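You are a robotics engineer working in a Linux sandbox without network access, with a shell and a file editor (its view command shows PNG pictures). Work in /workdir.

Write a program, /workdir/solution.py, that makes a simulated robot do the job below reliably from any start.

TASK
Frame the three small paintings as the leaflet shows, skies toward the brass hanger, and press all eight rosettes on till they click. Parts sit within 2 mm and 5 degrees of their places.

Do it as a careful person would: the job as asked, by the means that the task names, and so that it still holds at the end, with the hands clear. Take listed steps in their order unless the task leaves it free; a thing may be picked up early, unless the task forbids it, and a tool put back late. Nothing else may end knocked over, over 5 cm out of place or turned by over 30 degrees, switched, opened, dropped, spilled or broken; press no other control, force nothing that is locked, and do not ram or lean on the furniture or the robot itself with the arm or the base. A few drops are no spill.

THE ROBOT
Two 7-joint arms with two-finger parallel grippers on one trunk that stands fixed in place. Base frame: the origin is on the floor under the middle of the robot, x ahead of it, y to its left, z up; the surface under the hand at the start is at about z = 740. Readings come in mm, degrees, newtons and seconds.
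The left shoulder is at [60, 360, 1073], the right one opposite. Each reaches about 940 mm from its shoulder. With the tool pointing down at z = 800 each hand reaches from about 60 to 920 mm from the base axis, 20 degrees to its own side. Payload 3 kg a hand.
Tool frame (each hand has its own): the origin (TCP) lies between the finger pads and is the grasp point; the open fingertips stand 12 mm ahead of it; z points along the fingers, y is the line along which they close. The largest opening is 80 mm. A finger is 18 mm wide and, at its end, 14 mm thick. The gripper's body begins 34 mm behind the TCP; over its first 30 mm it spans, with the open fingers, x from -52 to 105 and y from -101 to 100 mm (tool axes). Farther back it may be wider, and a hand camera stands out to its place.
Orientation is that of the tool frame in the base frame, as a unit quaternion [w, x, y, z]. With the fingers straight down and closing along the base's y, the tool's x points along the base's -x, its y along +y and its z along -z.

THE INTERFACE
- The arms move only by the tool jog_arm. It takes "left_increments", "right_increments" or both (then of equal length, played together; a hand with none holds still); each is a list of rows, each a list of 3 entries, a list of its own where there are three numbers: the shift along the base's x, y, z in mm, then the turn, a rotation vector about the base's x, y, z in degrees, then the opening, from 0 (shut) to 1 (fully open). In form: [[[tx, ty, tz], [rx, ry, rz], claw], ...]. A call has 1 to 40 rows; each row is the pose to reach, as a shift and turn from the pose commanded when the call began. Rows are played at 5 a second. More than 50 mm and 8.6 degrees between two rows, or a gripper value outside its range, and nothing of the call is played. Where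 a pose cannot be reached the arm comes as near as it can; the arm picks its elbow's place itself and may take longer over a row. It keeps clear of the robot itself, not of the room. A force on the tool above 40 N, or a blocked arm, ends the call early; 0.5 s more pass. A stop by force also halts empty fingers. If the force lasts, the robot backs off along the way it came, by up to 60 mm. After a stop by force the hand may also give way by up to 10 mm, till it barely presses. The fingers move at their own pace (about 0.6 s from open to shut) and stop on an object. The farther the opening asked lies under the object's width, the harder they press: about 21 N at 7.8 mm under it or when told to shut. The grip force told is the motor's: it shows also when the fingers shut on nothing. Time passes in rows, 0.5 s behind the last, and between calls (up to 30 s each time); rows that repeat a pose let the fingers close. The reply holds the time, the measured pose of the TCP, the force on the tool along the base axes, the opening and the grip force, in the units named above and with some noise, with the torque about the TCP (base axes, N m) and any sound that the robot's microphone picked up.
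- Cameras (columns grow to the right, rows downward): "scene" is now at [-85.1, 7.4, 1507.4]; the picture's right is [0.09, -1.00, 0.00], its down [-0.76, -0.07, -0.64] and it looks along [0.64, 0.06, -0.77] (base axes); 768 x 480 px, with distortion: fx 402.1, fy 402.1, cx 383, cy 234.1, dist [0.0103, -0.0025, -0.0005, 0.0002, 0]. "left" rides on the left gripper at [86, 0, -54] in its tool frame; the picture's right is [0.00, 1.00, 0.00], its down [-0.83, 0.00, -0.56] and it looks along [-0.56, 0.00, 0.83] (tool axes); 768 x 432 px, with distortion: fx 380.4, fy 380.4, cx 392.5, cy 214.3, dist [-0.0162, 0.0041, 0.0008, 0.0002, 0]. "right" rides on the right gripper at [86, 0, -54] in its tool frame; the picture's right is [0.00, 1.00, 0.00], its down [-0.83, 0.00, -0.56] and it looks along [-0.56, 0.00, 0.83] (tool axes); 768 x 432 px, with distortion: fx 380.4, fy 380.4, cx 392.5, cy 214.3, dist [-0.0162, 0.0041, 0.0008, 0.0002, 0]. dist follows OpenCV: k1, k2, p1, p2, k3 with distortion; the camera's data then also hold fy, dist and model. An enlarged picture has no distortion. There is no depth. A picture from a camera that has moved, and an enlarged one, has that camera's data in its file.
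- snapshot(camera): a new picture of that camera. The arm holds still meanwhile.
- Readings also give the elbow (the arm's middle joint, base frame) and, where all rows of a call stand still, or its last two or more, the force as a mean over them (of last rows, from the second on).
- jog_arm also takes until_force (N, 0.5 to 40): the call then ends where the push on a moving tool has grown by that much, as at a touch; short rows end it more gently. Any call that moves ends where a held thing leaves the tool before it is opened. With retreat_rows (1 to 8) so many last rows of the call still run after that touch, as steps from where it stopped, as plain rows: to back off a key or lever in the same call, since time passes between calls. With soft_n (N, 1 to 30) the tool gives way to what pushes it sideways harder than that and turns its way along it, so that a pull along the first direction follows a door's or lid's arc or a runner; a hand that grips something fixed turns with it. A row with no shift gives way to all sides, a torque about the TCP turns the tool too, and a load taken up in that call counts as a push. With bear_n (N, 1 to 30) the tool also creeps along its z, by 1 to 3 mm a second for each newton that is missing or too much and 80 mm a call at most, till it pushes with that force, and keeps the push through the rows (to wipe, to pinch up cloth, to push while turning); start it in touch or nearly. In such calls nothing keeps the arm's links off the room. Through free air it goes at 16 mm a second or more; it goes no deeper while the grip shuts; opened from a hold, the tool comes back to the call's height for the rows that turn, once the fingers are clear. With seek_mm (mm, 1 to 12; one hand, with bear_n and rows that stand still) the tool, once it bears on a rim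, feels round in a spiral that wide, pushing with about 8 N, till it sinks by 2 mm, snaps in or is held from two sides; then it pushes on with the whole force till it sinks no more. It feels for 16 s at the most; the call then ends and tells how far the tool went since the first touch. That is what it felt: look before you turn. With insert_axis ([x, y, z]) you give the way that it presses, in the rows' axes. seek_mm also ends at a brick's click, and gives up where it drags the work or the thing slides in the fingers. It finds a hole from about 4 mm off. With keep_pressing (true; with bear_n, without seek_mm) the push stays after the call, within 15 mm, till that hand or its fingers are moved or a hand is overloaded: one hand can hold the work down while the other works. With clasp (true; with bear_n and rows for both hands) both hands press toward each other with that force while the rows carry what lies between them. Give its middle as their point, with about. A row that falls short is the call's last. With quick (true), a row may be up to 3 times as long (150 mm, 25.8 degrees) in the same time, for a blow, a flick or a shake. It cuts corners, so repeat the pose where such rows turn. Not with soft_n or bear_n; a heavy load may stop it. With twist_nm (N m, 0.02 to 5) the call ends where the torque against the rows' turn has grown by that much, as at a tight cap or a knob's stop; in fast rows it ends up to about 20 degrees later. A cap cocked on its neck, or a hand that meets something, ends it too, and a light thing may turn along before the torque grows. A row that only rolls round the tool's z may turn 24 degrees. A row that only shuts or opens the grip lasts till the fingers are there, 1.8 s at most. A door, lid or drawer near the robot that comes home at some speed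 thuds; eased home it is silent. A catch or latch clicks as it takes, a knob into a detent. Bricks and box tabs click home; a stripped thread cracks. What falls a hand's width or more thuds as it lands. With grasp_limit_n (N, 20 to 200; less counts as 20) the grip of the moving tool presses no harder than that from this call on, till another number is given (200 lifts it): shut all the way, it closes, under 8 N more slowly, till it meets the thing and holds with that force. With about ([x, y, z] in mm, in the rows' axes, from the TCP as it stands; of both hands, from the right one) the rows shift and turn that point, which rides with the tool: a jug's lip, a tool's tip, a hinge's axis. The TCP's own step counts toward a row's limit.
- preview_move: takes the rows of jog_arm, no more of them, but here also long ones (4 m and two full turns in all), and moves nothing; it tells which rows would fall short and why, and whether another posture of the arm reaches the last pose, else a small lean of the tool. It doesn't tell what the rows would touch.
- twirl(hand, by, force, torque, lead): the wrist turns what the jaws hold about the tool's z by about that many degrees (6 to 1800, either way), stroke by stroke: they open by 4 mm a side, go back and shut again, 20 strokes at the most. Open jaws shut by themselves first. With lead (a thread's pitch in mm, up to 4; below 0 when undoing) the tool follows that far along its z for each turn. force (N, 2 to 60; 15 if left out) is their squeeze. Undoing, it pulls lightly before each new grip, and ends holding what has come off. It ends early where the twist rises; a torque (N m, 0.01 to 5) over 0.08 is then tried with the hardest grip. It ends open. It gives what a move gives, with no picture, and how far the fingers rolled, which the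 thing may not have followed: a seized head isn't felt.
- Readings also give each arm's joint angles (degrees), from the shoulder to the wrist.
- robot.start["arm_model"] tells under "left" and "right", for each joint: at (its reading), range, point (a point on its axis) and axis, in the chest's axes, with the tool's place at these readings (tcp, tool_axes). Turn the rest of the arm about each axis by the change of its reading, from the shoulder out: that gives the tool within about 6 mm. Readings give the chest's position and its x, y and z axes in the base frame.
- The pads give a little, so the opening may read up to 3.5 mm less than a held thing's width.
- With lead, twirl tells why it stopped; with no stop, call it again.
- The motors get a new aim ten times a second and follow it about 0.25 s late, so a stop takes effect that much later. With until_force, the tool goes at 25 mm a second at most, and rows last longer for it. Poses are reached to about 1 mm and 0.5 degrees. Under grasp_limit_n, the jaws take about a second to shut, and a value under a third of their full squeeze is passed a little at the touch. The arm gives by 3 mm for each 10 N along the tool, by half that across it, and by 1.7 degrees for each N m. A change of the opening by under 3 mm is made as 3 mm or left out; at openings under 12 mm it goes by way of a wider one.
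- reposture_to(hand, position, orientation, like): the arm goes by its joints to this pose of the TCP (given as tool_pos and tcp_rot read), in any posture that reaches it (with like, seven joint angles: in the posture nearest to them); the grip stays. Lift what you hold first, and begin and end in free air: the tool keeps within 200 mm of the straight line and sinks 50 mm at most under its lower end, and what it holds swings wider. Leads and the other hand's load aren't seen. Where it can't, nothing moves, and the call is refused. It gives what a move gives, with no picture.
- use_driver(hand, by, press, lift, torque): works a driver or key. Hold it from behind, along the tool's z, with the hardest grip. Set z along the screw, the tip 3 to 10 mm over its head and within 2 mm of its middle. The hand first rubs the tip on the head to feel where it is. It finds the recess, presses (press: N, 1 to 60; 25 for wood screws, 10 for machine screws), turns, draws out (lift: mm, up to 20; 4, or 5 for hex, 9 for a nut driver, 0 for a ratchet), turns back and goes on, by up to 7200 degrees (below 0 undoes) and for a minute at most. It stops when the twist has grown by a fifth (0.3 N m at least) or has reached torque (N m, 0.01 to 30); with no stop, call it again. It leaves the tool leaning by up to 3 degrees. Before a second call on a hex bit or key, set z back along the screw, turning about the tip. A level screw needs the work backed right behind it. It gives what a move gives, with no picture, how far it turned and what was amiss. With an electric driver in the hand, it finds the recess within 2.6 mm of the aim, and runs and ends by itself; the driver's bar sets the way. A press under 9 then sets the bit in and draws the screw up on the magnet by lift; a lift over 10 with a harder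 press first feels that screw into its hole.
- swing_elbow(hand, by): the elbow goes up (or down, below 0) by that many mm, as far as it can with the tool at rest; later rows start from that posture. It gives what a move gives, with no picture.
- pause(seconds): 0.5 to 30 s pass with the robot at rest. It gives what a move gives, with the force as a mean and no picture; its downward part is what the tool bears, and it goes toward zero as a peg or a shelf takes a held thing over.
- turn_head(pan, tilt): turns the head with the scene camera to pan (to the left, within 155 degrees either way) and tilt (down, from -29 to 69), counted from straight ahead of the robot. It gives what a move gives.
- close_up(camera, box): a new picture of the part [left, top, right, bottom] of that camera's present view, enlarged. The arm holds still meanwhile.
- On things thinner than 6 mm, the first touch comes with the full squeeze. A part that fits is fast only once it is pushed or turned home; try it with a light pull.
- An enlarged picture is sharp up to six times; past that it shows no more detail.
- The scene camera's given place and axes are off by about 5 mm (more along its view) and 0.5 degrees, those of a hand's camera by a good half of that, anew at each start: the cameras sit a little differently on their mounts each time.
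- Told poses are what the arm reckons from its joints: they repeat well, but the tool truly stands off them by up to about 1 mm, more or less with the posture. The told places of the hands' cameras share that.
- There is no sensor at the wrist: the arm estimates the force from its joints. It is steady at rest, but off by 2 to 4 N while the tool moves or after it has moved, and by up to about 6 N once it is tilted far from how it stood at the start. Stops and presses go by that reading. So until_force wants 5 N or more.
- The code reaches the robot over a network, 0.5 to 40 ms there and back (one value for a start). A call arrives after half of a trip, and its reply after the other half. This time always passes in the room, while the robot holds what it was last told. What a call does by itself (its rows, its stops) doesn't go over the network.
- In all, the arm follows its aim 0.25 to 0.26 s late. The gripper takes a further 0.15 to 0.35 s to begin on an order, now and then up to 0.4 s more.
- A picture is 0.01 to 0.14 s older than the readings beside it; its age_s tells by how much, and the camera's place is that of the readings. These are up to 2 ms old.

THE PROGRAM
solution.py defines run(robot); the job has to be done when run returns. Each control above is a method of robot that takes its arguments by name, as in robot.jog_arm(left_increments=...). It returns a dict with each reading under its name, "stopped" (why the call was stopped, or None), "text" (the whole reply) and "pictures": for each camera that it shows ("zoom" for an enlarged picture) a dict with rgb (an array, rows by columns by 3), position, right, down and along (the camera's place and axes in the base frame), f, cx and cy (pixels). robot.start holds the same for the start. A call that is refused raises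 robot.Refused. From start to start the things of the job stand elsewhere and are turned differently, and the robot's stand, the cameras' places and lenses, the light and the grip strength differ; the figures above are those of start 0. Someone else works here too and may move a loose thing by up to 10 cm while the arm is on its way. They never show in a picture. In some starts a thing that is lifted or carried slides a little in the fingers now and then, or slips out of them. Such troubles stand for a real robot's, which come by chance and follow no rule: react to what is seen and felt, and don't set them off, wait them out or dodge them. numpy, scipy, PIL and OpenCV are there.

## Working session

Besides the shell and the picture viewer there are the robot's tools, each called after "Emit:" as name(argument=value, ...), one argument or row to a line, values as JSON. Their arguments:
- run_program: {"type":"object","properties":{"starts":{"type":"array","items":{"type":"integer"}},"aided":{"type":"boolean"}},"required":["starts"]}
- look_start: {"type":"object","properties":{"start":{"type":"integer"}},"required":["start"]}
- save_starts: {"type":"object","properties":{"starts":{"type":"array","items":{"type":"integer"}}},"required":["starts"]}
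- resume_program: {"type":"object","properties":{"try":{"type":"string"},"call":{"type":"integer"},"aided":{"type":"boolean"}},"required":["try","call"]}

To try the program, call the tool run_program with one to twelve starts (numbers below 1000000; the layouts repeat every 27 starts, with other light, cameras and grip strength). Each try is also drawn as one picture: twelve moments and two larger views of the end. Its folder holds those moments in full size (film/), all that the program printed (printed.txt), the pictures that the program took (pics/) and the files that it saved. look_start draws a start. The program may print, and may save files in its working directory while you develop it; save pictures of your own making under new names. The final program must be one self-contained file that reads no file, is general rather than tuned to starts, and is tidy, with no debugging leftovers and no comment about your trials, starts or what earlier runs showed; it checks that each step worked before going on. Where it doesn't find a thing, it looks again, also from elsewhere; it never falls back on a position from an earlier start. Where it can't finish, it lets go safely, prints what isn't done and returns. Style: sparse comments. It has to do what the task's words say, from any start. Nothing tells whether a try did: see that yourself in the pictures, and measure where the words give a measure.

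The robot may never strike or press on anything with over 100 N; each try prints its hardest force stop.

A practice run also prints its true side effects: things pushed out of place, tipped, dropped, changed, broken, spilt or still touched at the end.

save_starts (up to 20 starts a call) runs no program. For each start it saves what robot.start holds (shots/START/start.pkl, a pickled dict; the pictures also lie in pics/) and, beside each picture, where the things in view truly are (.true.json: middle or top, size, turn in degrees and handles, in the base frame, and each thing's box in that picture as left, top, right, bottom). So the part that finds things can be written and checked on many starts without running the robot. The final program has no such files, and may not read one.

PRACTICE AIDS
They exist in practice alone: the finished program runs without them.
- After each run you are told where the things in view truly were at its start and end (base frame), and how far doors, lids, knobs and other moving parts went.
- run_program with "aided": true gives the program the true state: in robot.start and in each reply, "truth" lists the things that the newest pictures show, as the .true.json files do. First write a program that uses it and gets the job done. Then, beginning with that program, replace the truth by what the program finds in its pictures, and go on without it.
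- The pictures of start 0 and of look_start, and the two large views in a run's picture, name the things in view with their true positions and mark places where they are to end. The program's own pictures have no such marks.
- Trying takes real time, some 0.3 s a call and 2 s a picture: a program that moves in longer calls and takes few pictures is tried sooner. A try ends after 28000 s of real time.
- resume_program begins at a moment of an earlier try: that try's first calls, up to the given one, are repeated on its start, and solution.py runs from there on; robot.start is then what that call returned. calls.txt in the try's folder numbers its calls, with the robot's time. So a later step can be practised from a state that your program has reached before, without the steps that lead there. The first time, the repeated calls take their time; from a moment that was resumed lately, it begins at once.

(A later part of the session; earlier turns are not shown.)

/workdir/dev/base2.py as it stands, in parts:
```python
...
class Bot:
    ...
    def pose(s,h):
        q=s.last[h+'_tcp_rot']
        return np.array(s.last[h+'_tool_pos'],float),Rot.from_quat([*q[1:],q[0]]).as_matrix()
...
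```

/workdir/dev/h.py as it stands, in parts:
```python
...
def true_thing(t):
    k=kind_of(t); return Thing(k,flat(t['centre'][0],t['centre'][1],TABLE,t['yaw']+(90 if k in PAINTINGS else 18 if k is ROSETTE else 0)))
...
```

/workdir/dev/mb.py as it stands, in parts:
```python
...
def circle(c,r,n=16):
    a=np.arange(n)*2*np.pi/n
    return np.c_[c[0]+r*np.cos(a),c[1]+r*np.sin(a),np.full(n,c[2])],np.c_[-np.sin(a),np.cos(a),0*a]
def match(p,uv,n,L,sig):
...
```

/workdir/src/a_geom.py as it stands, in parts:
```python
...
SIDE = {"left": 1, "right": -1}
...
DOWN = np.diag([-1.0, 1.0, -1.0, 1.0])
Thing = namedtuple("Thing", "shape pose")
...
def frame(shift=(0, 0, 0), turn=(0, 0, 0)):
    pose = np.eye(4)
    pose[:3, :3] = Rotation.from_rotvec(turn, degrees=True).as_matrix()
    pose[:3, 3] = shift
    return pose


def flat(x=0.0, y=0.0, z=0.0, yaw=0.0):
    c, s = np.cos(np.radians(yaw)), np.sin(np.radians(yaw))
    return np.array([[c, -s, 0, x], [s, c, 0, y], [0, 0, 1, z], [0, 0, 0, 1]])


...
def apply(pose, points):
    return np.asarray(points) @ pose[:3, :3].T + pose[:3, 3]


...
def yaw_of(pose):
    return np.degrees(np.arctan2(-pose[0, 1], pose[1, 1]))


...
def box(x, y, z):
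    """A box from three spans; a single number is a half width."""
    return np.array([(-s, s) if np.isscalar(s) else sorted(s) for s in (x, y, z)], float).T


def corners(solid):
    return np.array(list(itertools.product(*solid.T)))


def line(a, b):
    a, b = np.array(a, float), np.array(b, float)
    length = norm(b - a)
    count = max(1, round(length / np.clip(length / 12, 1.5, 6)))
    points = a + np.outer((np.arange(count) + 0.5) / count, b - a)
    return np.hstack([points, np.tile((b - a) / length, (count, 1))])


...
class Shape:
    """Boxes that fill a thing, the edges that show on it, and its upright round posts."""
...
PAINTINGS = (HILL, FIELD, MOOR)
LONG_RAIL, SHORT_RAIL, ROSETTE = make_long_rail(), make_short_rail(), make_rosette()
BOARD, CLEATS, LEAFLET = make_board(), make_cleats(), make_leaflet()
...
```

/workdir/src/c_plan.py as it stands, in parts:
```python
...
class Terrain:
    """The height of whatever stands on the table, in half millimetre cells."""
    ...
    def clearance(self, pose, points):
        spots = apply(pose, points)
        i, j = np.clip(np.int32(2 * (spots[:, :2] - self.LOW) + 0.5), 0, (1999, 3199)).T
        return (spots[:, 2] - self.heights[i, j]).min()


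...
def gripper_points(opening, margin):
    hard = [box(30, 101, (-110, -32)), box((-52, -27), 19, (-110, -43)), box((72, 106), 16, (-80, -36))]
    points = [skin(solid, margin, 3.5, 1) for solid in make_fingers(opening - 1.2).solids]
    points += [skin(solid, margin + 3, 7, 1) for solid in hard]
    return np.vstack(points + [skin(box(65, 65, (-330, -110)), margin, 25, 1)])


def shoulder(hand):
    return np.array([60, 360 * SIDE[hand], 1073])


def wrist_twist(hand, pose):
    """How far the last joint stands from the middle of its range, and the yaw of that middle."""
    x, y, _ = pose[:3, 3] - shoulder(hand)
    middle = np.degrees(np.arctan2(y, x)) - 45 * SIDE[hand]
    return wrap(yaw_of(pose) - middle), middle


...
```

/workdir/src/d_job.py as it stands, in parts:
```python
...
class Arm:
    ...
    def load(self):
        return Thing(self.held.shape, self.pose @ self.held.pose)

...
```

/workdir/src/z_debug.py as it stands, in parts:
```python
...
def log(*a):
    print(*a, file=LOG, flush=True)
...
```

```bash
cd /workdir; cat > dev/lg.sh <<'E'
#!/bin/sh
# usage: lg.sh run from to   (call numbers)
awk -v a=$2 -v b=$3 '{ if (match($0,/^  #[0-9]+/)) n=substr($0,4,RLENGTH-3)+0; if (n>=a && n<=b) print }' /workdir/runs/$1/log.txt | sed -e "s/right joints allow.*\]//; s/{'until_force': \([0-9]*\)}/U\1/; s/stopped in row.*as was asked.*/TOUCH/; s/  */ /g" | cut -c1-${4:-200}
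E
chmod +x dev/lg.sh; grep -E '^(choose|SETBACK)|check|sight' runs/013_start0/log.txt | grep -v 'measure_board' | sed 's/  */ /g' | cut -c1-190 | head -48
```

```text
choose hill painting at [ 399.24 -10.07 -158.91] -> slot [ 0. 75.] cost -0.2 left tool [ 399.24 -10.07 756.2 -158.91] open 74 grip [ 0. 16.2 0. ] (0.6s)
sight [-1.59 1.4 9.07 0.17 0.18 0.08] xy 2.18 top 9.25 (1.4s)
sight [ 0.56 0.01 9.34 -0.31 -0.08 0.05] xy 0.59 top 9.54 (1.2s)
sight [ 0.98 0.29 -0.04 -0.07 -0.01 -0.13] xy 1.10 top 0.00 (1.3s)
 fit33 check hill painting q 0.89 d [ 0.38 0.21 -0.36 -0.03 -0.17 0.27] at [660.27 105.61 745.59 0.4 ] truth [660.0, 105.0, 750.0] yaw -90.0 tilt 0 z [746.0, 755.0]
choose moor painting at [ 529. -134.12 37.9 ] -> slot [ 0. -75.] cost -0.3 right tool [ 529. -134.12 756.2 37.9 ] open 74 grip [ 0. 16.2 0. ] (0.4s)
sight [-0.39 -1.39 8.87 0.44 -0.04 -0.09] xy 1.50 top 9.11 (1.0s)
sight [-0.34 0.04 8.98 0.37 -0.06 -0.08] xy 0.38 top 9.20 (1.4s)
sight [-0.12 0.32 -0.21 -0.04 -0.47 -0.21] xy 0.49 top 0.07 (1.0s)
 fit44 check moor painting q 0.86 d [ 0.04 0.13 -0.41 -0.34 0.23 -0.06] at [659.76 -43.36 746.02 0.13] truth [660.0, -44.0, 750.0] yaw -90.0 tilt 0 z [746.0, 755.0]
choose field painting at [ 897.88 -293.96 -121.37] -> ASIDE [505. 25.] cost 7.9 right tool [ 882.26 -319.58 758.55 58.63] open 74 grip [30. 18.55 20. ] (0.3s)
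choose field painting at [505.25 22.72 -90.72] -> slot [0. 0.] cost 0.2 left tool [505.25 22.72 756.2 -90.72] open 74 grip [ 0. 16.2 0. ] (0.1s)
sight [-0.76 2.7 8.95 0.6 -0.2 0.65] xy 3.24 top 9.36 (1.8s)
sight [-0.35 0.05 8.81 0.06 0.06 0.05] xy 0.39 top 8.88 (1.0s)
sight [-0.42 -0.06 -0.34 -0.42 0.36 -0.12] xy 0.50 top 0.07 (1.2s)
 fit58 check field painting q 0.68 d [-0.1 0.14 -0.88 -0.16 -0.38 -0.2 ] at [659.58 30.81 745.34 -0.12] truth [660.0, 30.0, 750.0] yaw -90.0 tilt 0 z [746.0, 755.0]
choose long rail at [432.92 276.03 95.2 ] -> slot [50. 0.] cost -0.5 left tool [432.92 276.03 760.5 -84.8 ] open 40 grip [ 0. 20.5 0. ] (0.4s)
sight [ 0.29 0.47 32.13 0.13 0.21 0.02] xy 0.59 top 32.56 (1.1s)
sight [ 0.77 -0.18 -0.33 -0.15 0.1 -0.04] xy 0.82 top -0.10 (1.4s)
 fit67 check long rail q 0.86 d [ 0.3 -0.05 -0.24 -0.17 -0.04 0.03] at [709.67 30.12 749.48 -89.78] truth [710.0, 30.0, 758.0] yaw 90.0 tilt 0 z [749.0, 767.0]
choose long rail at [598.46 318.62 94.03] -> slot [-50. 0.] cost -0.5 left tool [598.46 318.62 760.5 -85.97] open 40 grip [ 0. 20.5 0. ] (0.2s)
sight [-0.22 -0.37 31.64 -0.28 0.18 0.09] xy 0.59 top 32.06 (1.1s)
sight [ 0.26 0.45 5.98 -0.07 0.12 0.11] xy 0.72 top 6.24 (1.5s)
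sight [ 0.11 0.35 -0. -0.07 0.15 0.11] xy 0.59 top 0.30 (1.3s)
 fit79 check long rail q 0.87 d [-0.31 -0.01 0.42 -0.1 0.18 -0.01] at [609.93 30.09 749.32 -89.86] truth [611.0, 30.0, 758.0] yaw -90.0 tilt 0 z [749.0, 767.0]
choose short rail at [741.43 213.36 -1.27] -> slot [ 0. -112.5] cost -0.8 left tool [741.43 213.36 760.5 -1.27] open 40 grip [ 0. 20.5 0. ] (0.7s)
sight [-0.16 -0.17 23.87 0.16 -0.04 0.05] xy 0.27 top 23.95 (1.1s)
sight [-0.44 0.26 -0.05 0.14 -0.24 0.04] xy 0.55 top 0.25 (1.2s)
 fit90 check short rail q 0.87 d [-0.62 0.21 0.07 0.36 0.15 -0.02] at [659.41 -81.84 749.4 0.18] truth [660.0, -82.0, 758.0] yaw 0.0 tilt 0 z [749.0, 767.0]
choose short rail at [748.81 274.82 10.49] -> slot [ 0. -37.5] cost -0.8 left tool [748.81 274.82 760.5 10.49] open 40 grip [ 0. 20.5 0. ] (0.6s)
sight [-0.65 -0.12 23.65 0.32 -0.46 -0.21] xy 0.78 top 24.23 (1.1s)
sight [ 2.67 0.21 0.04 0.61 -0.27 -0.18] xy 2.74 top 0.48 (1.0s)
 fit101 check short rail q 0.90 d [-0.04 0.05 -0.03 -0.02 0.11 -0.09] at [659.93 -7.13 748.99 0.07] truth [661.0, -7.0, 758.0] yaw 0.0 tilt 0 z [749.0, 767.0]
choose short rail at [719.94 407.01 88.57] -> slot [ 0. 37.5] cost -0.4 left tool [719.94 407.01 760.5 -91.43] open 40 grip [ 0. 20.5 0. ] (0.4s)
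sight [-0.89 1.29 24.07 -0.34 -0.45 0.12] xy 1.69 top 24.65 (1.0s)
sight [ 0.02 0.22 24.59 -0.51 0.01 0.16] xy 0.40 top 24.71 (1.0s)
sight [ 2.69 0.16 0.01 0.12 -0.34 0.12] xy 2.73 top 0.41 (1.1s)
 fit112 check short rail q 0.87 d [-0.29 0.02 0.13 -0.09 -0.07 0.15] at [659.94 68.06 749.35 0.28] truth [661.0, 68.0, 758.0] yaw -180.0 tilt 0 z [749.0, 767.0]
choose short rail at [943.25 263.25 -3.56] -> ASIDE [530. 25.] cost 9.0 left tool [869.55 270.34 762.85 -3.56] open 33 grip [-74. 22.85 20. ] (0.3s)
choose short rail at [529.18 25.65 90.04] -> slot [ 0. 112.5] cost -0.1 left tool [529.18 25.65 760.5 -89.96] open 40 grip [ 0. 20.5 0. ] (0.3s)
sight [-0.9 0.95 23.43 0.06 -0.3 0.17] xy 1.47 top 23.79 (1.0s)
sight [ 0.25 0.07 24.3 -0.07 0.33 0.2 ] xy 0.41 top 24.68 (1.0s)
sight [ 0.5 -0.07 8.05 0.16 -1.62 0.06] xy 0.55 top 9.88 (1.1s)
sight [ 0.6 -0.19 6.63 0.05 -5.57 -0.14] xy 0.93 top 12.84 (1.2s)
sight [-2.01 -0.1 21.92 0.25 -0.38 1.09] xy 2.59 top 22.40 (1.0s)
sight [-1.94 -0.54 24. 0.19 -0.57 0.46] xy 2.29 top 24.67 (1.0s)
sight [-0.75 -0.26 24.73 -0.41 -0.01 -0.08] xy 0.85 top 24.82 (1.3s)
sight [ 1.42 -0.92 23.2 0.04 -0.77 -0.38] xy 2.01 top 24.06 (1.1s)
```

```bash
cd /workdir; grep -n -E 'stopped' runs/013_start1/log.txt | grep -v 'as much as was asked' | cut -c1-330; grep -E 'snap' runs/013_start[123]/log.txt | sed 's/  */ /g' | cut -c1-170
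```

```text
543:  #391 jog_ r n6 [0. 0. 0.] {'until_force': 33} -> [711.8, 19.2, 779.9] w 19.6 F [-6.9, -0.9, 4.5] t 581.7 stopped in row 2 (right hand): the force on the tool passed its limit at 45 N (the readings are from after the stop); the commanded pose is now the measured one stops so far: 1, the hardest at 45 N stopped in row 2 (rig
585:  #426 jog_ r n6 [0. 0. 0.] {'until_force': 33} -> [613.9, 18.9, 779.9] w 18.6 F [-1.9, 0.8, 5.4] t 630.3 stopped in row 2 (right hand): the force on the tool passed its limit at 43 N (the readings are from after the stop); the commanded pose is now the measured one stops so far: 2, the hardest at 45 N stopped in row 2 (righ
734:  #547 jog_ r n6 [0. 0. 0.] {'until_force': 33} -> [611.9, -131.6, 780.9] w 18.6 F [-3.5, 1.0, 2.5] t 781.5 stopped in row 5 (right hand): the force on the tool passed its limit at 40 N (the readings are from after the stop); the commanded pose is now the measured one heard: snap stops so far: 3, the hardest at 45 N stopped 
runs/013_start1/log.txt: #324 jog_ l n6 [0. 0. 0.] {'until_force': 33} -> [709.4, 92.7, 781.9] w 18.2 F [0.4, -0.7, -2.2] t 500.3 heard: snap
runs/013_start1/log.txt: #361 jog_ r n6 [0.35 0.67 1.46] {'until_force': 33} -> [611.1, 93.6, 782.6] w 18.2 F [2.8, 2.9, -4.0] t 541.2 heard: snap
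runs/013_start1/log.txt: #396 jog_ r n6 [0. 0. 0.] {'until_force': 33} -> [711.5, 19.8, 794.2] w 0.0 F [-1.1, 2.2, 1.4] t 589.9 heard: snap stops so far: 1, the hardest a
runs/013_start1/log.txt: #431 jog_ r n6 [0. 0. 0.] {'until_force': 33} -> [611.3, 19.7, 794.4] w 0.0 F [-2.5, 0.8, 1.0] t 637.8 heard: snap stops so far: 2, the hardest a
runs/013_start1/log.txt: #457 jog_ r n6 [0.24 0.12 1.47] {'until_force': 33} -> [610.2, -56.9, 780.5] w 18.5 F [3.8, 2.9, -5.0] t 671.2 heard: snap stops so far: 2, the h
runs/013_start1/log.txt: #485 jog_ r n6 [0. 0. 0.] {'until_force': 33} -> [710.1, -56.8, 782.4] w 19.0 F [1.3, 0.9, -0.9] t 706.5 heard: snap stops so far: 2, the hardest
runs/013_start1/log.txt: #513 jog_ r n3 [ 0.08 0.1 -14.46] {'until_force': 9} -> [711.8, -131.9, 782.6] w 19.0 F [0.0, 2.7, 2.1] t 741.5 stopped in row 3 (right hand): th
runs/013_start1/log.txt: #547 jog_ r n6 [0. 0. 0.] {'until_force': 33} -> [611.9, -131.6, 780.9] w 18.6 F [-3.5, 1.0, 2.5] t 781.5 stopped in row 5 (right hand): the forc
runs/013_start2/log.txt: #323 jog_ l n6 [0. 0. 0.] {'until_force': 33} -> [712.4, 92.8, 782.0] w 19.0 F [0.1, 0.2, -0.3] t 484.3 heard: snap
runs/013_start2/log.txt: #354 jog_ r n6 [0. 0. 0.] {'until_force': 33} -> [610.5, 91.4, 782.5] w 18.5 F [1.8, 2.0, -0.3] t 523.5 heard: snap
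runs/013_start2/log.txt: #382 jog_ r n6 [0.8 0.37 1.41] {'until_force': 33} -> [611.2, 17.0, 782.3] w 19.3 F [-2.4, 0.9, 5.8] t 560.4 stopped in row 4 (right hand): the f
runs/013_start2/log.txt: #410 jog_ r n6 [ 0.02 -0.06 1.05] {'until_force': 33} -> [710.8, 16.4, 782.5] w 18.2 F [4.6, 2.4, -1.9] t 600.0 heard: snap
runs/013_start2/log.txt: #442 jog_ r n6 [ 0.76 -0.13 1.26] {'until_force': 33} -> [611.2, -57.9, 779.4] w 18.5 F [5.3, 2.2, -3.1] t 640.5 heard: snap
runs/013_start2/log.txt: #469 jog_ r n6 [0. 0. 0.] {'until_force': 33} -> [710.5, -58.2, 782.3] w 18.2 F [3.8, 0.6, -2.3] t 674.6 heard: snap
runs/013_start2/log.txt: #497 jog_ r n6 [ 1.01 -0.04 1.4 ] {'until_force': 33} -> [710.8, -133.2, 782.3] w 18.2 F [5.2, 0.1, -1.4] t 709.8 heard: snap
runs/013_start2/log.txt: #562 jog_ r n6 [0.73 0.56 1.67] {'until_force': 33} -> [611.2, -133.4, 781.9] w 19.6 F [4.6, -0.1, -2.7] t 817.2 heard: snap
runs/013_start3/log.txt: #342 jog_ r n6 [-0.2 0.02 1.23] {'until_force': 33} -> [610.3, 43.0, 781.8] w 19.0 F [4.6, 4.4, -1.8] t 502.6 heard: snap
runs/013_start3/log.txt: #373 jog_ l n6 [0. 0. 0.] {'until_force': 33} -> [711.2, 192.2, 781.5] w 18.2 F [3.6, -0.4, -2.9] t 543.7 heard: snap
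runs/013_start3/log.txt: #404 jog_ r n6 [0. 0. 0.] {'until_force': 33} -> [609.3, 117.8, 782.0] w 18.8 F [3.1, 2.1, -2.5] t 581.2 heard: snap
runs/013_start3/log.txt: #432 jog_ r n6 [ 1.16 -0.29 1.28] {'until_force': 33} -> [710.6, -31.9, 780.5] w 19.4 F [2.6, 3.1, -2.7] t 618.5 heard: snap
runs/013_start3/log.txt: #459 jog_ r n6 [ 0.48 -0.34 1.38] {'until_force': 33} -> [610.1, -32.0, 781.9] w 18.1 F [3.9, 2.9, -3.4] t 653.2 heard: snap
runs/013_start3/log.txt: #490 jog_ l n6 [0. 0. 0.] {'until_force': 33} -> [609.8, 192.0, 782.8] w 18.2 F [-0.5, 0.1, -0.3] t 691.4 stopped in row 5 (left hand): the force
runs/013_start3/log.txt: #525 jog_ r n6 [ 1.04 -0.07 1.85] {'until_force': 33} -> [710.6, 42.8, 784.4] w 18.2 F [-0.9, 0.6, -2.0] t 733.7 heard: snap
```

```bash
cd /workdir; dev/lg.sh 013_start0 268 318 170 | grep -v -E 'fit[0-9]+ measure'; python3 - <<'E'
import pickle
f=open('/workdir/runs/013_start0/truth.pkl','rb')
try:
    while 1:
        n,T=pickle.load(f)
        if 272<=n<=300:
            print(n,[(t['name'].split()[-2][:2]+t['name'].split()[-1][0],t['centre'],t['tilt']) for t in T if 'hill' in t['name'] or 'long' in t['name'] or 'board' in t['name']])
except EOFError: pass
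E
```

```text
 #268 jog_ l n26 [-339.04 -168.3 23.81] -> [529.2, 98.6, 798.2] w 23.5 F [0.1, -0.8, 0.4] t 432.6 
 #269 jog_ l n3 [ 0.26 0.2 -37.09] U6 -> [529.4, 98.8, 762.8] w 23.5 F [0.3, -0.7, 0.0] t 434.9 TOUCH
 #270 jog_ l n3 [0. 0. 0.] -> [529.4, 98.8, 762.7] w 28.6 F [0.4, -0.7, 0.1] t 436.2 
 #271 jog_ l n5 [ 0. 0. 97.3] -> [529.4, 99.4, 859.7] w 28.6 F [0.5, -0.4, 0.3] t 437.8 
 #272 jog_ l n26 [-160.18 491.61 125.27] -> [369.5, 590.6, 985.4] w 79.6 F [-0.6, -0.3, 0.9] t 444.1 
 #273 jog_ l n4 [-19.5 59.4 14.6] -> [349.5, 649.9, 999.7] w 79.6 F [0.2, -0.4, -0.8] t 445.5 
 #274 repo l n1 0 -> [350.4, 649.9, 1000.1] w 79.6 F [-1.0, 0.0, 0.5] t 448.4 
survey 9 loose of 9 (9.0s)
choose short rail at [529.18 25.65 90.04] -> slot [ 0. 112.5] cost -0.1 left tool [529.18 25.65 760.5 -89.96] open 40 grip [ 0. 20.5 0. ] (0.3s)
 #277 jog_ l n26 [ 144.18 -503.43 -136.77] -> [494.2, 145.9, 863.2] w 79.6 F [-1.8, 0.8, 0.6] t 455.1 
 #278 jog_ l n7 [ 34.98 -120.25 -32.7 ] -> [529.0, 25.9, 830.5] w 79.6 F [-0.8, 0.9, -0.2] t 457.1 
 fit116 inspect short rail q 0.99 d [ 0.01 0.13 0.35 0. -0.13 0.01] at [529.05 25.66 740.35 90.04] truth [530.0, 25.0, 749.0] yaw -90.0 tilt 0 z [740.0, 758.0]
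 #280 jog_ l n5 [ 0.05 -0.24 -50. ] -> [529.4, 26.2, 780.1] w 39.7 F [-0.1, -1.2, -0.2] t 459.6 
 #281 jog_ l n2 [-0.35 -0.54 0.4 ] -> [529.3, 25.2, 781.7] w 39.7 F [-0.1, -0.7, 0.6] t 460.6 
 fit117 pick short rail q 0.99 d [-0.12 0.07 0.25 -0. -0.03 -0.01] at [528.98 25.54 740.25 90.03] truth [530.0, 25.0, 749.0] yaw -90.0 tilt 0 z [740.0, 758.0]
 #283 jog_ l n2 [ -0.25 0.46 -21.2 ] U7 -> [528.4, 26.4, 759.5] w 39.7 F [-0.2, 0.9, 0.7] t 462.3 
 #284 jog_ l n3 [-0.65 0.74 -1. ] -> [527.5, 26.7, 758.6] w 23.3 F [-1.0, 0.3, 1.9] t 463.4 
 #285 jog_ l n3 [ 0. 0. 12.] -> [527.5, 27.0, 770.9] w 23.3 F [0.0, 0.7, 0.1] t 464.6 
measure_load tool in part [-1.22 0.59 18.17 0.57 0.72 -0.18] (0.1s)
pick short rail at [529.05 25.66 90.04] -> slot [ 0. 112.5] cost 0.0 left tool [529.05 25.66 760.5 -89.96] open 40 grip [ 0. 20.5 0. ] (15.0s)
 #287 jog_ l n18 [131.31 116.61 32.82] -> [659.0, 143.5, 803.5] w 23.3 F [-0.5, -0.6, 1.5] t 468.8 
 #288 jog_ l n2 [ -0.19 0.11 -12.33] U8 -> [658.7, 143.6, 791.1] w 23.3 F [-0.6, -0.5, 1.7] t 470.1 
measure_load tool in part [-0.76 -0.36 18.59 0.57 0.83 -0.18] (0.1s)
sight [-0.9 0.95 23.43 0.06 -0.3 0.17] xy 1.47 top 23.79 (1.0s)
 #290 jog_ l n2 [ 0.82 -0.96 0.5 ] U8 -> [660.1, 142.6, 792.1] w 23.3 F [-2.0, -0.3, 0.1] t 471.2 
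measure_load tool in part [-0.72 -0.23 18.53 0.72 0.53 -0.18] (0.1s)
sight [ 0.25 0.07 24.3 -0.07 0.33 0.2 ] xy 0.41 top 24.68 (1.0s)
 #292 jog_ l n3 [ 0.05 -0.17 -24.87] U9 -> [659.6, 142.4, 775.6] w 23.3 F [-0.6, -0.8, 0.9] t 473.1 TOUCH
measure_load tool in part [-0.76 -0.55 18.27 0.51 1.76 -0.19] (0.1s)
sight [ 0.5 -0.07 8.05 0.16 -1.62 0.06] xy 0.55 top 9.88 (1.1s)
 #294 jog_ l n6 [ 0. 0. -3.] U25 -> [659.6, 141.8, 775.0] w 23.3 F [-1.8, 0.0, 3.5] t 475.1 
 #295 jog_ l n2 [ 0.07 0.08 -5.8 ] U9 -> [659.5, 142.0, 774.2] w 23.5 F [-1.5, 0.8, -0.8] t 476.1 TOUCH
measure_load tool in part [ 0.23 -0.57 18.11 0.33 5.13 -0.09] (0.1s)
sight [ 0.6 -0.19 6.63 0.05 -5.57 -0.14] xy 0.93 top 12.84 (1.2s)
 #297 jog_ l n2 [ 0. 0. 24.] -> [659.8, 141.9, 798.0] w 23.5 F [0.5, -0.7, -2.2] t 477.1 
 #298 jog_ l n3 [0.8 0.28 3.11] -> [661.3, 143.0, 802.7] w 23.5 F [0.5, -2.0, 1.4] t 478.3 
 #299 jog_ l n2 [ -0.7 -0.82 -11.59] U8 -> [659.6, 141.5, 790.7] w 23.5 F [0.5, 0.7, 1.1] t 479.5 
measure_load tool in part [-0.28 -0.44 17.84 0.28 5.55 -0.04] (0.1s)
sight [-2.01 -0.1 21.92 0.25 -0.38 1.09] xy 2.59 top 22.40 (1.0s)
 #301 jog_ l n2 [ 1.21 -0.59 1.69] U8 -> [661.2, 140.6, 792.3] w 23.5 F [0.2, 0.8, 0.1] t 480.6 
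measure_load tool in part [-0.16 -0.5 18. 0.45 5.56 -0.05] (0.1s)
sight [-1.94 -0.54 24. 0.19 -0.57 0.46] xy 2.29 top 24.67 (1.0s)
 #303 jog_ l n2 [ 1.5 -0.58 -0.5 ] U8 -> [662.6, 140.6, 792.2] w 23.5 F [0.0, 0.4, -0.3] t 481.7 
measure_load tool in part [-0.33 -0.35 17.69 1. 5.58 0.04] (0.1s)
sight [-0.75 -0.26 24.73 -0.41 -0.01 -0.08] xy 0.85 top 24.82 (1.3s)
 #305 jog_ l n3 [ 0.07 -0.47 -25.83] U9 -> [663.2, 139.8, 791.1] w 23.5 F [0.2, 0.2, 0.1] t 483.0 TOUCH
measure_load tool in part [ 0.19 -0.59 17.84 0.99 6.23 -0.13] (0.1s)
sight [ 1.42 -0.92 23.2 0.04 -0.77 -0.38] xy 2.01 top 24.06 (1.1s)
 #307 jog_ l n12 [ 0. 0. -3.] U25 -> [662.8, 139.5, 790.4] w 23.5 F [-2.3, 0.9, 5.8] t 486.1 
 #308 jog_ l n2 [ 0.18 0.73 -21.63] U9 -> [662.8, 139.5, 790.9] w 23.5 F [-0.3, -0.1, -0.7] t 487.1 TOUCH
measure_load tool in part [-0.09 -0.51 17.8 1.52 6.16 -0.13] (0.1s)
sight [-0.32 -1.26 22.65 -0.58 -1.08 0.2 ] xy 1.53 top 23.97 (0.9s)
 #310 jog_ l n2 [ 0. 0. 24.] -> [662.6, 139.4, 814.3] w 23.5 F [0.0, 0.8, 0.1] t 488.2 
 #311 jog_ l n4 [ 0.8 0.9 -13.5] -> [663.8, 140.6, 800.4] w 23.5 F [-0.9, 0.8, -0.7] t 489.5 
 #312 jog_ l n2 [-0.4 -0.3 -9.6] U8 -> [663.3, 140.1, 790.9] w 23.5 F [-0.8, -0.5, -0.8] t 490.6 
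measure_load tool in part [-0.01 -0.57 17.58 1.75 6.39 -0.06] (0.1s)
sight [ 0.2 -0.64 22.58 0.26 -0.31 0.15] xy 0.84 top 22.97 (1.0s)
 #314 jog_ l n3 [ -0.25 0.47 -23.48] U9 -> [664.0, 140.6, 790.1] w 23.5 F [-1.4, 0.7, 0.7] t 492.0 TOUCH
measure_load tool in part [ 0.12 -0.25 17.7 1.38 7.25 0.05] (0.1s)
sight [ 0.4 0.35 22.54 0.67 -0.99 -0.01] xy 0.55 top 23.79 (1.0s)
 #316 jog_ l n12 [ 0. 0. -3.] U25 -> [663.6, 140.2, 790.0] w 23.5 F [-4.4, -0.3, 6.2] t 495.1 
 #317 jog_ l n2 [ -0.84 0.17 -19.78] U9 -> [663.5, 140.2, 789.8] w 23.5 F [-0.8, 0.5, 0.4] t 496.1 TOUCH
measure_load tool in part [ 0.09 -0.19 17.47 1.21 7.62 0.03] (0.1s)
sight [ 0.27 -0.75 21.48 0.56 -1.17 0.05] xy 0.85 top 22.90 (1.0s)
272 [('hip', [661.0, 106.0, 750.0], 0), ('frr', [710.0, 30.0, 758.0], 0), ('frr', [611.0, 30.0, 758.0], 0)]
273 [('hip', [661.0, 106.0, 750.0], 0), ('frr', [710.0, 30.0, 758.0], 0), ('frr', [611.0, 30.0, 758.0], 0)]
274 [('hip', [661.0, 106.0, 750.0], 0), ('frr', [710.0, 30.0, 758.0], 0), ('frr', [611.0, 30.0, 758.0], 0)]
275 [('hip', [661.0, 106.0, 750.0], 0), ('frr', [710.0, 30.0, 758.0], 0), ('frr', [611.0, 30.0, 758.0], 0)]
276 [('hip', [661.0, 106.0, 750.0], 0), ('frr', [710.0, 30.0, 758.0], 0), ('frr', [611.0, 30.0, 758.0], 0)]
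277 [('hip', [661.0, 106.0, 750.0], 0), ('frr', [710.0, 30.0, 758.0], 0), ('frr', [611.0, 30.0, 758.0], 0)]
278 [('hip', [661.0, 106.0, 750.0], 0), ('frr', [710.0, 30.0, 758.0], 0), ('frr', [611.0, 30.0, 758.0], 0)]
279 [('hip', [661.0, 106.0, 750.0], 0), ('frr', [710.0, 30.0, 758.0], 0), ('frr', [611.0, 30.0, 758.0], 0)]
280 [('hip', [661.0, 106.0, 750.0], 0), ('frr', [710.0, 30.0, 758.0], 0), ('frr', [611.0, 30.0, 758.0], 0)]
281 [('hip', [661.0, 106.0, 750.0], 0), ('frr', [710.0, 30.0, 758.0], 0), ('frr', [611.0, 30.0, 758.0], 0)]
282 [('hip', [661.0, 106.0, 750.0], 0), ('frr', [710.0, 30.0, 758.0], 0), ('frr', [611.0, 30.0, 758.0], 0)]
283 [('hip', [661.0, 106.0, 750.0], 0), ('frr', [710.0, 30.0, 758.0], 0), ('frr', [611.0, 30.0, 758.0], 0)]
284 [('hip', [661.0, 106.0, 750.0], 0), ('frr', [710.0, 30.0, 758.0], 0), ('frr', [611.0, 30.0, 758.0], 0)]
285 [('hip', [661.0, 106.0, 750.0], 0), ('frr', [710.0, 30.0, 758.0], 0), ('frr', [611.0, 30.0, 758.0], 0)]
286 [('hip', [661.0, 106.0, 750.0], 0), ('frr', [710.0, 30.0, 758.0], 0), ('frr', [611.0, 30.0, 758.0], 0)]
287 [('hip', [661.0, 106.0, 750.0], 0), ('frr', [710.0, 30.0, 758.0], 0), ('frr', [611.0, 30.0, 758.0], 0)]
288 [('hip', [661.0, 106.0, 750.0], 0), ('frr', [710.0, 30.0, 758.0], 0), ('frr', [611.0, 30.0, 758.0], 0)]
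289 [('hip', [661.0, 106.0, 750.0], 0), ('frr', [710.0, 30.0, 758.0], 0), ('frr', [611.0, 30.0, 758.0], 0)]
290 [('hip', [661.0, 106.0, 750.0], 0), ('frr', [710.0, 30.0, 758.0], 0), ('frr', [611.0, 30.0, 758.0], 0)]
291 [('hip', [661.0, 106.0, 750.0], 0), ('frr', [710.0, 30.0, 758.0], 0), ('frr', [611.0, 30.0, 758.0], 0)]
292 [('hip', [661.0, 106.0, 750.0], 0), ('frr', [710.0, 30.0, 758.0], 0), ('frr', [611.0, 30.0, 758.0], 0)]
293 [('hip', [661.0, 106.0, 750.0], 0), ('frr', [710.0, 30.0, 758.0], 0), ('frr', [611.0, 30.0, 758.0], 0)]
294 [('hip', [660.0, 105.0, 750.0], 0), ('frr', [710.0, 30.0, 758.0], 2), ('frr', [611.0, 30.0, 758.0], 0)]
295 [('hip', [660.0, 105.0, 750.0], 0), ('frr', [710.0, 30.0, 758.0], 0), ('frr', [611.0, 30.0, 758.0], 0)]
296 [('hip', [660.0, 105.0, 750.0], 0), ('frr', [710.0, 30.0, 758.0], 0), ('frr', [611.0, 30.0, 758.0], 0)]
297 [('hip', [661.0, 107.0, 768.0], 5), ('frr', [711.0, 31.0, 769.0], 5), ('frr', [611.0, 31.0, 769.0], 5)]
298 [('hip', [661.0, 108.0, 757.0], 2), ('frr', [710.0, 32.0, 763.0], 2), ('frr', [610.0, 33.0, 762.0], 2)]
299 [('hip', [661.0, 108.0, 757.0], 2), ('frr', [710.0, 32.0, 763.0], 2), ('frr', [610.0, 33.0, 762.0], 2)]
300 [('hip', [661.0, 108.0, 757.0], 2), ('frr', [710.0, 32.0, 763.0], 2), ('frr', [610.0, 33.0, 762.0], 2)]
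```

```bash
cd /workdir; dev/lg.sh 013_start1 383 397 200 | grep -v -E 'fit[0-9]+ measure'; echo; dev/lg.sh 013_start1 509 520 400 | grep -v -E 'fit[0-9]+ measure'; echo; dev/lg.sh 013_start2 505 522
```

```text
 #383 jog_ r n2 [-0.12 0.35 -4.42] U8 -> [709.7, 18.6, 796.0] w 19.6 F [-2.4, 1.9, 1.7] t 574.4 
measure_load tool in part [-1.01 -1.32 15.31 -0.19 -0.43 -0. ] (0.7s)
sight [ 0.71 0. 12.94 0.14 -0.12 -0. ] xy 0.71 top 12.98 (1.7s)
 #386 jog_ r n3 [ -0.47 0.67 -13.92] U9 -> [709.7, 18.6, 783.4] w 19.6 F [1.5, 0.4, 1.9] t 576.1 
measure_load tool in part [-0.9 -1.41 15.28 -0.12 1.39 -0.18] (0.8s)
sight [ 1.01 0.06 0.56 0.06 -2. -0. ] xy 1.02 top 0.84 (1.8s)
 #389 jog_ r n6 [ 0.7 -0.02 1.34] U33 -> [710.4, 18.0, 781.9] w 19.6 F [1.1, 1.2, -2.3] t 578.6 
 #390 jog_ r n6 [ 0.7 -0.6 -1.5] U33 -> [711.6, 19.2, 780.0] w 19.6 F [-5.1, -0.8, 3.2] t 580.2 TOUCH
 #391 jog_ r n6 [0. 0. 0.] U33 -> [711.8, 19.2, 779.9] w 19.6 F [-6.9, -0.9, 4.5] t 581.7 stopped in row 2 (right hand): the force on the tool passed its limit at 45 N (the readings are from after the
 #392 jog_ r n3 [0. 0. 0.] -> [711.5, 19.2, 780.0] w 24.6 F [-3.3, 2.3, -0.3] t 584.2 stops so far: 1, the hardest at 45 N
 #393 jog_ r n2 [ 0. 0. 20.] -> [712.7, 19.1, 798.9] w 24.6 F [-1.1, 2.3, 1.7] t 585.2 stops so far: 1, the hardest at 45 N
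 #394 jog_ r n3 [0. 0. 0.] -> [712.7, 19.1, 798.9] w 0.0 F [-1.1, 2.2, 1.7] t 586.5 stops so far: 1, the hardest at 45 N
 #395 jog_ r n2 [-2.69 0.82 -7.9 ] U8 -> [711.5, 19.7, 794.5] w 0.0 F [-1.1, 2.1, 0.8] t 587.6 TOUCH
 #396 jog_ r n6 [0. 0. 0.] U33 -> [711.5, 19.8, 794.2] w 0.0 F [-1.1, 2.2, 1.4] t 589.9 heard: snap stops so far: 1, the hardest at 45 N
 #397 jog_ r n3 [ 0. 0.1 59.7] -> [711.4, 19.9, 854.4] w 0.0 F [-1.1, -0.3, -0.4] t 591.0 stops so far: 1, the hardest at 45 N

 #510 jog_ r n2 [ 2.05 -1.02 0.65] U8 -> [710.5, -131.4, 796.9] w 19.0 F [-1.6, 3.0, 0.2] t 739.7 stops so far: 2, the hardest at 45 N
measure_load tool in part [ 0.65 -1.41 15.88 -0.1 -0.61 -0.75] (1.0s)
sight [-0.22 0.32 13.41 -0.03 -0.03 0. ] xy 0.39 top 13.42 (2.1s)
 #513 jog_ r n3 [ 0.08 0.1 -14.46] U9 -> [711.8, -131.9, 782.6] w 19.0 F [0.0, 2.7, 2.1] t 741.5 TOUCH
measure_load tool in part [ 0.52 -1.69 15.65 -0.11 -0.52 -1.4 ] (1.1s)
sight [ 1.34 -0.08 -0.76 -0.03 -0.06 0. ] xy 1.34 top -0.75 (2.1s)
 #516 jog_ r n3 [0. 0. 0.] -> [710.9, -131.7, 783.7] w 23.9 F [-2.2, 2.1, 1.8] t 743.1 stops so far: 2, the hardest at 45 N
 #517 jog_ r n3 [ 0. 0. 60.] -> [710.6, -131.6, 843.4] w 23.9 F [-1.9, 0.6, -0.5] t 744.2 stops so far: 2, the hardest at 45 N
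 #518 jog_ r n3 [0. 0. 0.] -> [710.7, -131.7, 843.3] w 79.9 F [-1.9, 0.5, -0.5] t 746.1 stops so far: 2, the hardest at 45 N
 fit205 check rosette q 0.92 d [ 0.74 -0.41 -1.38 -0.75 1.31 -0.41] at [ 710.79 -130.05 765.76 -0.3 ] truth [710.0, -132.0, 774.0] yaw 54.0 tilt 0 z [767.0, 781.0]
 #520 jog_ r n2 [ 0. 0. 16.7] -> [710.8, -131.8, 860.2] w 79.9 F [-2.3, 1.9, -0.1] t 747.3 stops so far: 2, the hardest at 45 N

 #505 repo r n1 0 -> [350.1, -650.3, 1000.0] w 80.1 F [1.0, -1.5, 1.0] t 723.8 
survey 1 loose of 1 (9.7s)
choose rosette at [812. -31. 0.] -> ASIDE [530. -25.] cost 6.0 right tool [812. -28.5 756.38 -0. ] open 29 grip [ 0. 16.38 10. ] (0.1s)
 #508 jog_ r n26 [ 312.32 431.81 -121.31] -> [661.7, -217.8, 878.7] w 80.1 F [2.2, -0.6, 0.4] t 729.8 
 #509 jog_ r n12 [138.14 189.3 -53.38] -> [799.7, -29.3, 824.6] w 80.1 F [1.1, -1.5, -0.6] t 732.7 
 fit209 inspect rosette q 0.81 d [ 5.76 -0.74 -1.7 -0.04 0.04 6.05] at [817.76 -31.74 738.3 6.06] truth [816.0, -29.0, 747.0] yaw -156.0 tilt 0 z [740.0, 753.0]
 #511 jog_ r n26 [-54.1 0.02 -23.65] -> [746.2, -29.0, 801.9] w 29.1 F [-1.0, 0.3, -0.7] t 739.0 
 #512 jog_ r n19 [ 71.3 -0.26 -19.43] -> [817.5, -29.6, 781.8] w 29.1 F [1.6, 0.2, 0.7] t 743.3 
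 #513 jog_ r n2 [-0. 0.34 -4.45] -> [817.8, -28.5, 778.0] w 29.1 F [1.1, 1.2, 0.5] t 744.2 
 fit210 pick rosette q 0.79 d [-3.7 0.15 -1.79 0.03 0.07 0.17] at [814.07 -31.99 738.21 6.23] truth [816.0, -29.0, 747.0] yaw -156.0 tilt 0 z [740.0, 753.0]
SETBACK the rosette is not where it was
 #515 jog_ r n4 [ 0. 0. 82.] -> [817.7, -29.0, 859.9] w 29.1 F [2.3, 1.7, 0.2] t 745.6 
 #516 jog_ r n26 [-324.79 -431.25 97.29] -> [493.0, -460.0, 956.9] w 79.5 F [1.6, 0.9, 0.2] t 752.0 
 #517 jog_ r n12 [-143. -190. 43.1] -> [349.8, -650.4, 1000.4] w 79.5 F [1.2, 0.2, -1.2] t 754.9 
 #518 repo r n1 0 -> [349.9, -650.3, 1000.1] w 79.5 F [-1.0, -0.4, 1.0] t 756.1 
survey 1 loose of 1 (12.4s)
choose rosette at [817.76 -31.74 6.06] -> ASIDE [530. -25.] cost 8.2 right tool [ 817.76 -31.74 757.89 -173.94] open 31 grip [ 0. 17.89 30. ] (0.1s)
 #521 jog_ r n26 [ 300.73 426.99 -126.1 ] -> [650.7, -222.8, 873.9] w 79.5 F [1.7, -0.2, 0.0] t 762.1 
 #522 jog_ r n12 [132.26 187.36 -55.39] -> [782.7, -36.3, 818.3] w 79.5 F [-0.4, 0.2, 0.4] t 765.0 
 fit211 inspect rosette q 0.96 d [-2.77 0.12 -0.46 0.07 0.12 0.48] at [814.99 -31.92 739.54 6.54] truth [816.0, -29.0, 747.0] yaw -156.0 tilt 0 z [740.0, 753.0]
```

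```bash
cd /workdir/dev; cat > u10.py <<'E'
from h import *
import pickle
lay=pickle.load(open('/workdir/tmp/lay.pkl','rb'))
im=np.full((800,1400,3),255,'u1')
def px(x,y): return int(750-y),int(1050-x)
rows=[]
for s in range(27):
    B,L,T=lay[s]
    cv2.line(im,px(*apply(L,(0,-210,0))[:2]),px(*apply(L,(0,210,0))[:2]),(200,200,200),1)
    for t in T:
        th=true_thing(t); k=th.shape
        c=(0,160,220) if k is ROSETTE else (0,160,0) if k in PAINTINGS else (200,0,0) if k is SHORT_RAIL else (0,0,200)
        cv2.circle(im,px(*th.pose[:2,3]),4,c,-1)
        if k is not ROSETTE: cv2.line(im,px(*apply(th.pose,(-20,0,0))[:2]),px(*apply(th.pose,(20,0,0))[:2]),c,1)
        d=min(norm(th.pose[:2,3]-shoulder(h)[:2]) for h in SIDE)
        if d>800: rows.append((round(d),s,k.name,th.pose[:2,3],round(yaw_of(th.pose)),apply(inv(L),th.pose[:3,3])[:2].round()))
for h in SIDE:
    for r in (790,860): cv2.circle(im,px(*shoulder(h)[:2]),r,(150,150,150),1)
cv2.imwrite('/workdir/tmp/a.png',im)
for r in sorted(rows,key=lambda r:-r[0]): print(*r)
E
python3 u10.py
```

```text
886 0 short rail [941. 262.] -4 [ 73. 251.]
861 13 rosette [ 908. -212.] -79 [ 127. -242.]
861 22 short rail [856. -31.] -95 [-72. -60.]
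858 6 field painting [ 918. -364.] -142 [  42. -394.]
856 5 rosette [ 898. -183.] -114 [  28. -353.]
854 8 rosette [ 904. -229.] -8 [  30. -248.]
852 3 rosette [ 902. -231.] -173 [  33. -303.]
851 12 rosette [ 906. -265.] -169 [  66. -341.]
849 21 short rail [901. 473.] -8 [ -4. 452.]
847 22 moor painting [ 906. -322.] -107 [ -23. -351.]
841 0 field painting [ 898. -295.] -121 [  29. -306.]
840 12 short rail [891. 481.] 3 [ 17. 404.]
837 6 short rail [896. 322.] -146 [ 19. 292.]
834 10 rosette [838. -60.] -31 [ -68. -104.]
834 17 rosette [ 892. -308.] 60 [  62. -356.]
830 21 rosette [834. -59.] -132 [-51. -82.]
825 2 rosette [816. -29.] -138 [-56.  -0.]
824 5 short rail [824. 669.] -163 [-62. 497.]
824 14 short rail [875. 480.] 1 [-20. 373.]
823 15 rosette [821.  47.] 11 [-40. -45.]
822 22 rosette [ 869. -213.] 32 [ -60. -242.]
821 16 rosette [819. -47.] -1 [ -61. -120.]
820 15 moor painting [ 870. -235.] -42 [  27. -324.]
817 2 hill painting [ 877. -354.] 6 [  -4. -327.]
817 7 rosette [815.  49.] 135 [ -59. -114.]
817 26 rosette [ 873. -283.] -89 [ -50. -376.]
816 4 short rail [860. 523.] 10 [-14. 496.]
815 3 rosette [ 874. -314.] -144 [   8. -386.]
814 10 short rail [874. 378.] 7 [-45. 335.]
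813 4 short rail [871. 411.] -10 [ -1. 384.]
812 19 short rail [872. 380.] 13 [-22. 381.]
811 15 short rail [852. 533.] 68 [-39. 442.]
811 23 short rail [867. 444.] -156 [-15. 302.]
810 8 rosette [800. -31.] -31 [-68. -47.]
809 7 rosette [ 836. -133.] -159 [ -41. -297.]
808 1 hill painting [ 868. -358.] -172 [   2. -335.]
808 2 short rail [864. 437.] 134 [  4. 464.]
801 16 rosette [ 861. -376.] 56 [ -19. -449.]
800 21 long rail [859. 404.] 177 [-43. 382.]
```

View /workdir/tmp/a.png

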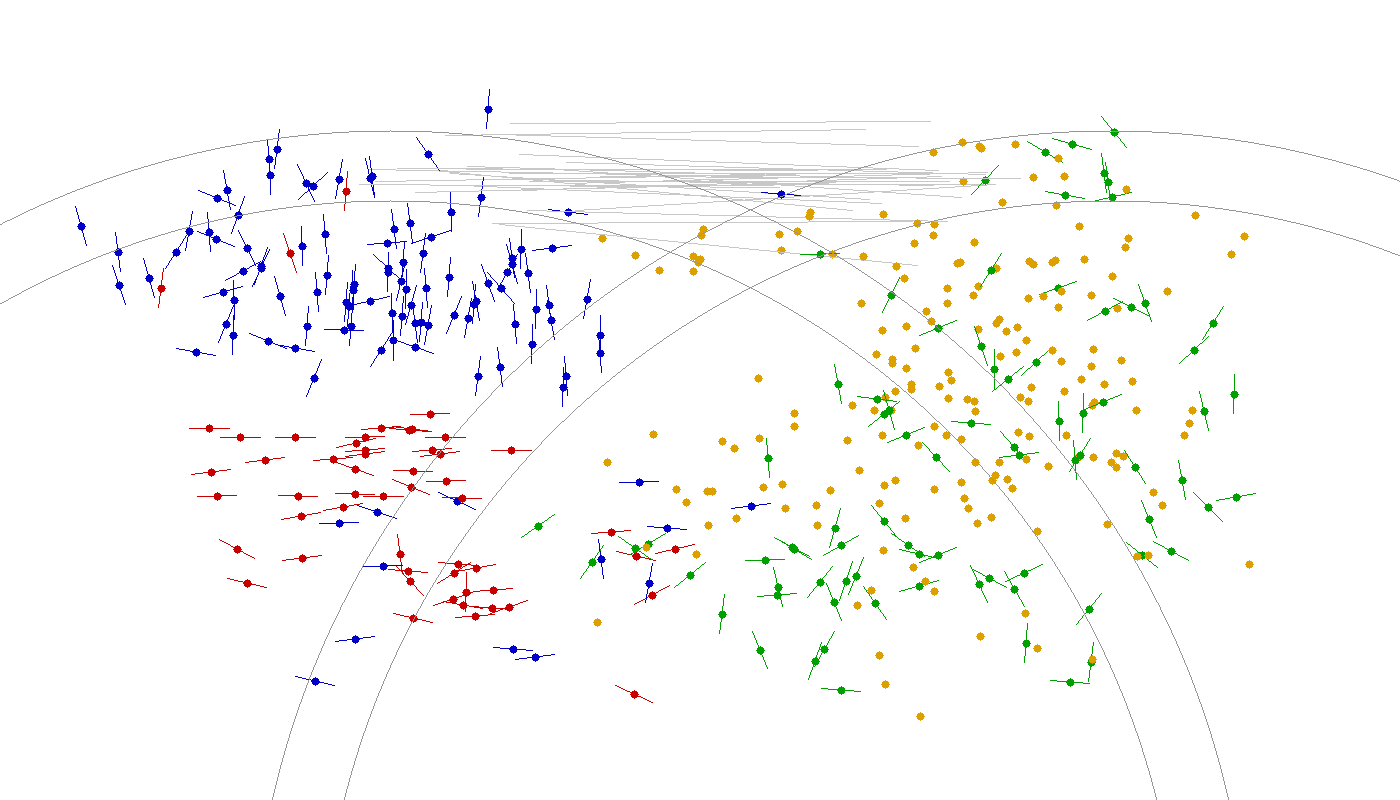

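```bash
cd /workdir/dev; cat > u11.py <<'E'
from h import *
import pickle
lay=pickle.load(open('/workdir/tmp/lay.pkl','rb'))
LB = Shape([box((0.589 * z - 2, 330), 211, (z, z + 4)) for z in range(0, 264, 4)])
def slack(hand,pose):
    axis = pose[:3, 2]
    back = shoulder(hand) - (pose[:3, 3] - 207 * axis)
    inward = back - (back @ axis) * axis
    return 719.4 - norm(back - 88 * inward / norm(inward))
for s,name,xy,rolls,skew in ((8,'rosette',(904,-229),(0,7),180),(13,'rosette',(908,-212),(0,7,12),180),(3,'rosette',(902,-231),(0,7),180),(22,'short',(856,-31),(0,8,15),20),(22,'moor',(906,-322),(0,3),24)):
    B,L,T=lay[s]; parts=[true_thing(t) for t in T]
    part=min(parts,key=lambda p:norm(p.pose[:2,3]-xy)); k=part.shape
    ter=Terrain([Thing(LB,L),Thing(BOARD,B),Thing(CLEATS,B)]+[p for p in parts if p is not part])
    for R in rolls:
      for K in ((skew,) if k is ROSETTE else (0,skew)):
        rnd=np.random.default_rng(0); best=(-99,)
        for hand in ('right',):
          for spot,pitch,roll,sk,flip in rnd.uniform(-1,1,(30000,5))*(k.size[0]/2-10,55,R,K,1):
            opening=min(80,k.size[1]/np.cos(np.radians(0 if k is ROSETTE else sk))+18*abs(np.tan(np.radians(0 if k is ROSETTE else sk)))+9)
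            Rm=flat(yaw=sk+180*(flip>0))@frame(turn=(roll,0,0))@frame(turn=(0,pitch,0))@DOWN
            h=1.2-apply(Rm,corners(box(9.5,opening/2+14,(11,12))))[:,2].min()
            tool=part.pose@flat(spot,0,h)@Rm
            sl=slack(hand,tool)
            if sl<max(0,best[0]) or abs(wrist_twist(hand,tool)[0])>150: continue
            room=-1
            for m in (0,2,4,6,9,12,16):
                if ter.clearance(tool,gripper_points(round(opening),m))>0.5: room=m
                else: break
            if room>=0 and min(sl/2,room+3)*2>best[0]: best=(min(sl/2,room+3)*2,sl,room,spot,pitch,roll,sk,wrist_twist(hand,tool)[0])
        print(s,name,R,K,np.array(best))
E
time python3 u11.py
```

```text
8 rosette 0 180 [   6.      8.92    0.      0.    -25.8     0.   -139.73  -21.55]
8 rosette 7 180 [  6.    34.1    0.    -0.    47.25  -4.2   22.17 140.35]
13 rosette 0 180 [-99]
13 rosette 7 180 [-99]
13 rosette 12 180 [-99]
3 rosette 0 180 [  6.     8.37   0.    -0.   -24.1    0.    24.55 -22.16]
3 rosette 7 180 [  6.    33.12   0.     0.    38.99  -5.14   6.06 139.35]
22 short 0 0 [-99]
22 short 0 20 [  6.     9.08   0.    72.63 -25.88   0.   -13.08   8.92]
22 short 8 0 [  6.    11.89   0.    73.61 -26.39  -6.8    0.    22.06]
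22 short 8 20 [  6.     9.63   0.    20.27 -25.32  -7.34 -19.34  -0.59]
22 short 15 0 [ 10.    11.16   2.    70.7   -1.05 -14.85   0.    21.87]
22 short 15 20 [  9.45   9.45   2.    65.3   -1.94 -13.95  15.59  37.12]
22 moor 0 0 [-99]
22 moor 0 24 [  3.76   3.76   0.    22.96 -24.23   0.   -23.7    3.21]
22 moor 3 0 [-99]
22 moor 3 24 [  6.     6.99   0.     8.63 -25.32  -2.75 -23.21   2.77]
real	0m29.806s
user	0m29.868s
sys	0m0.120s
```

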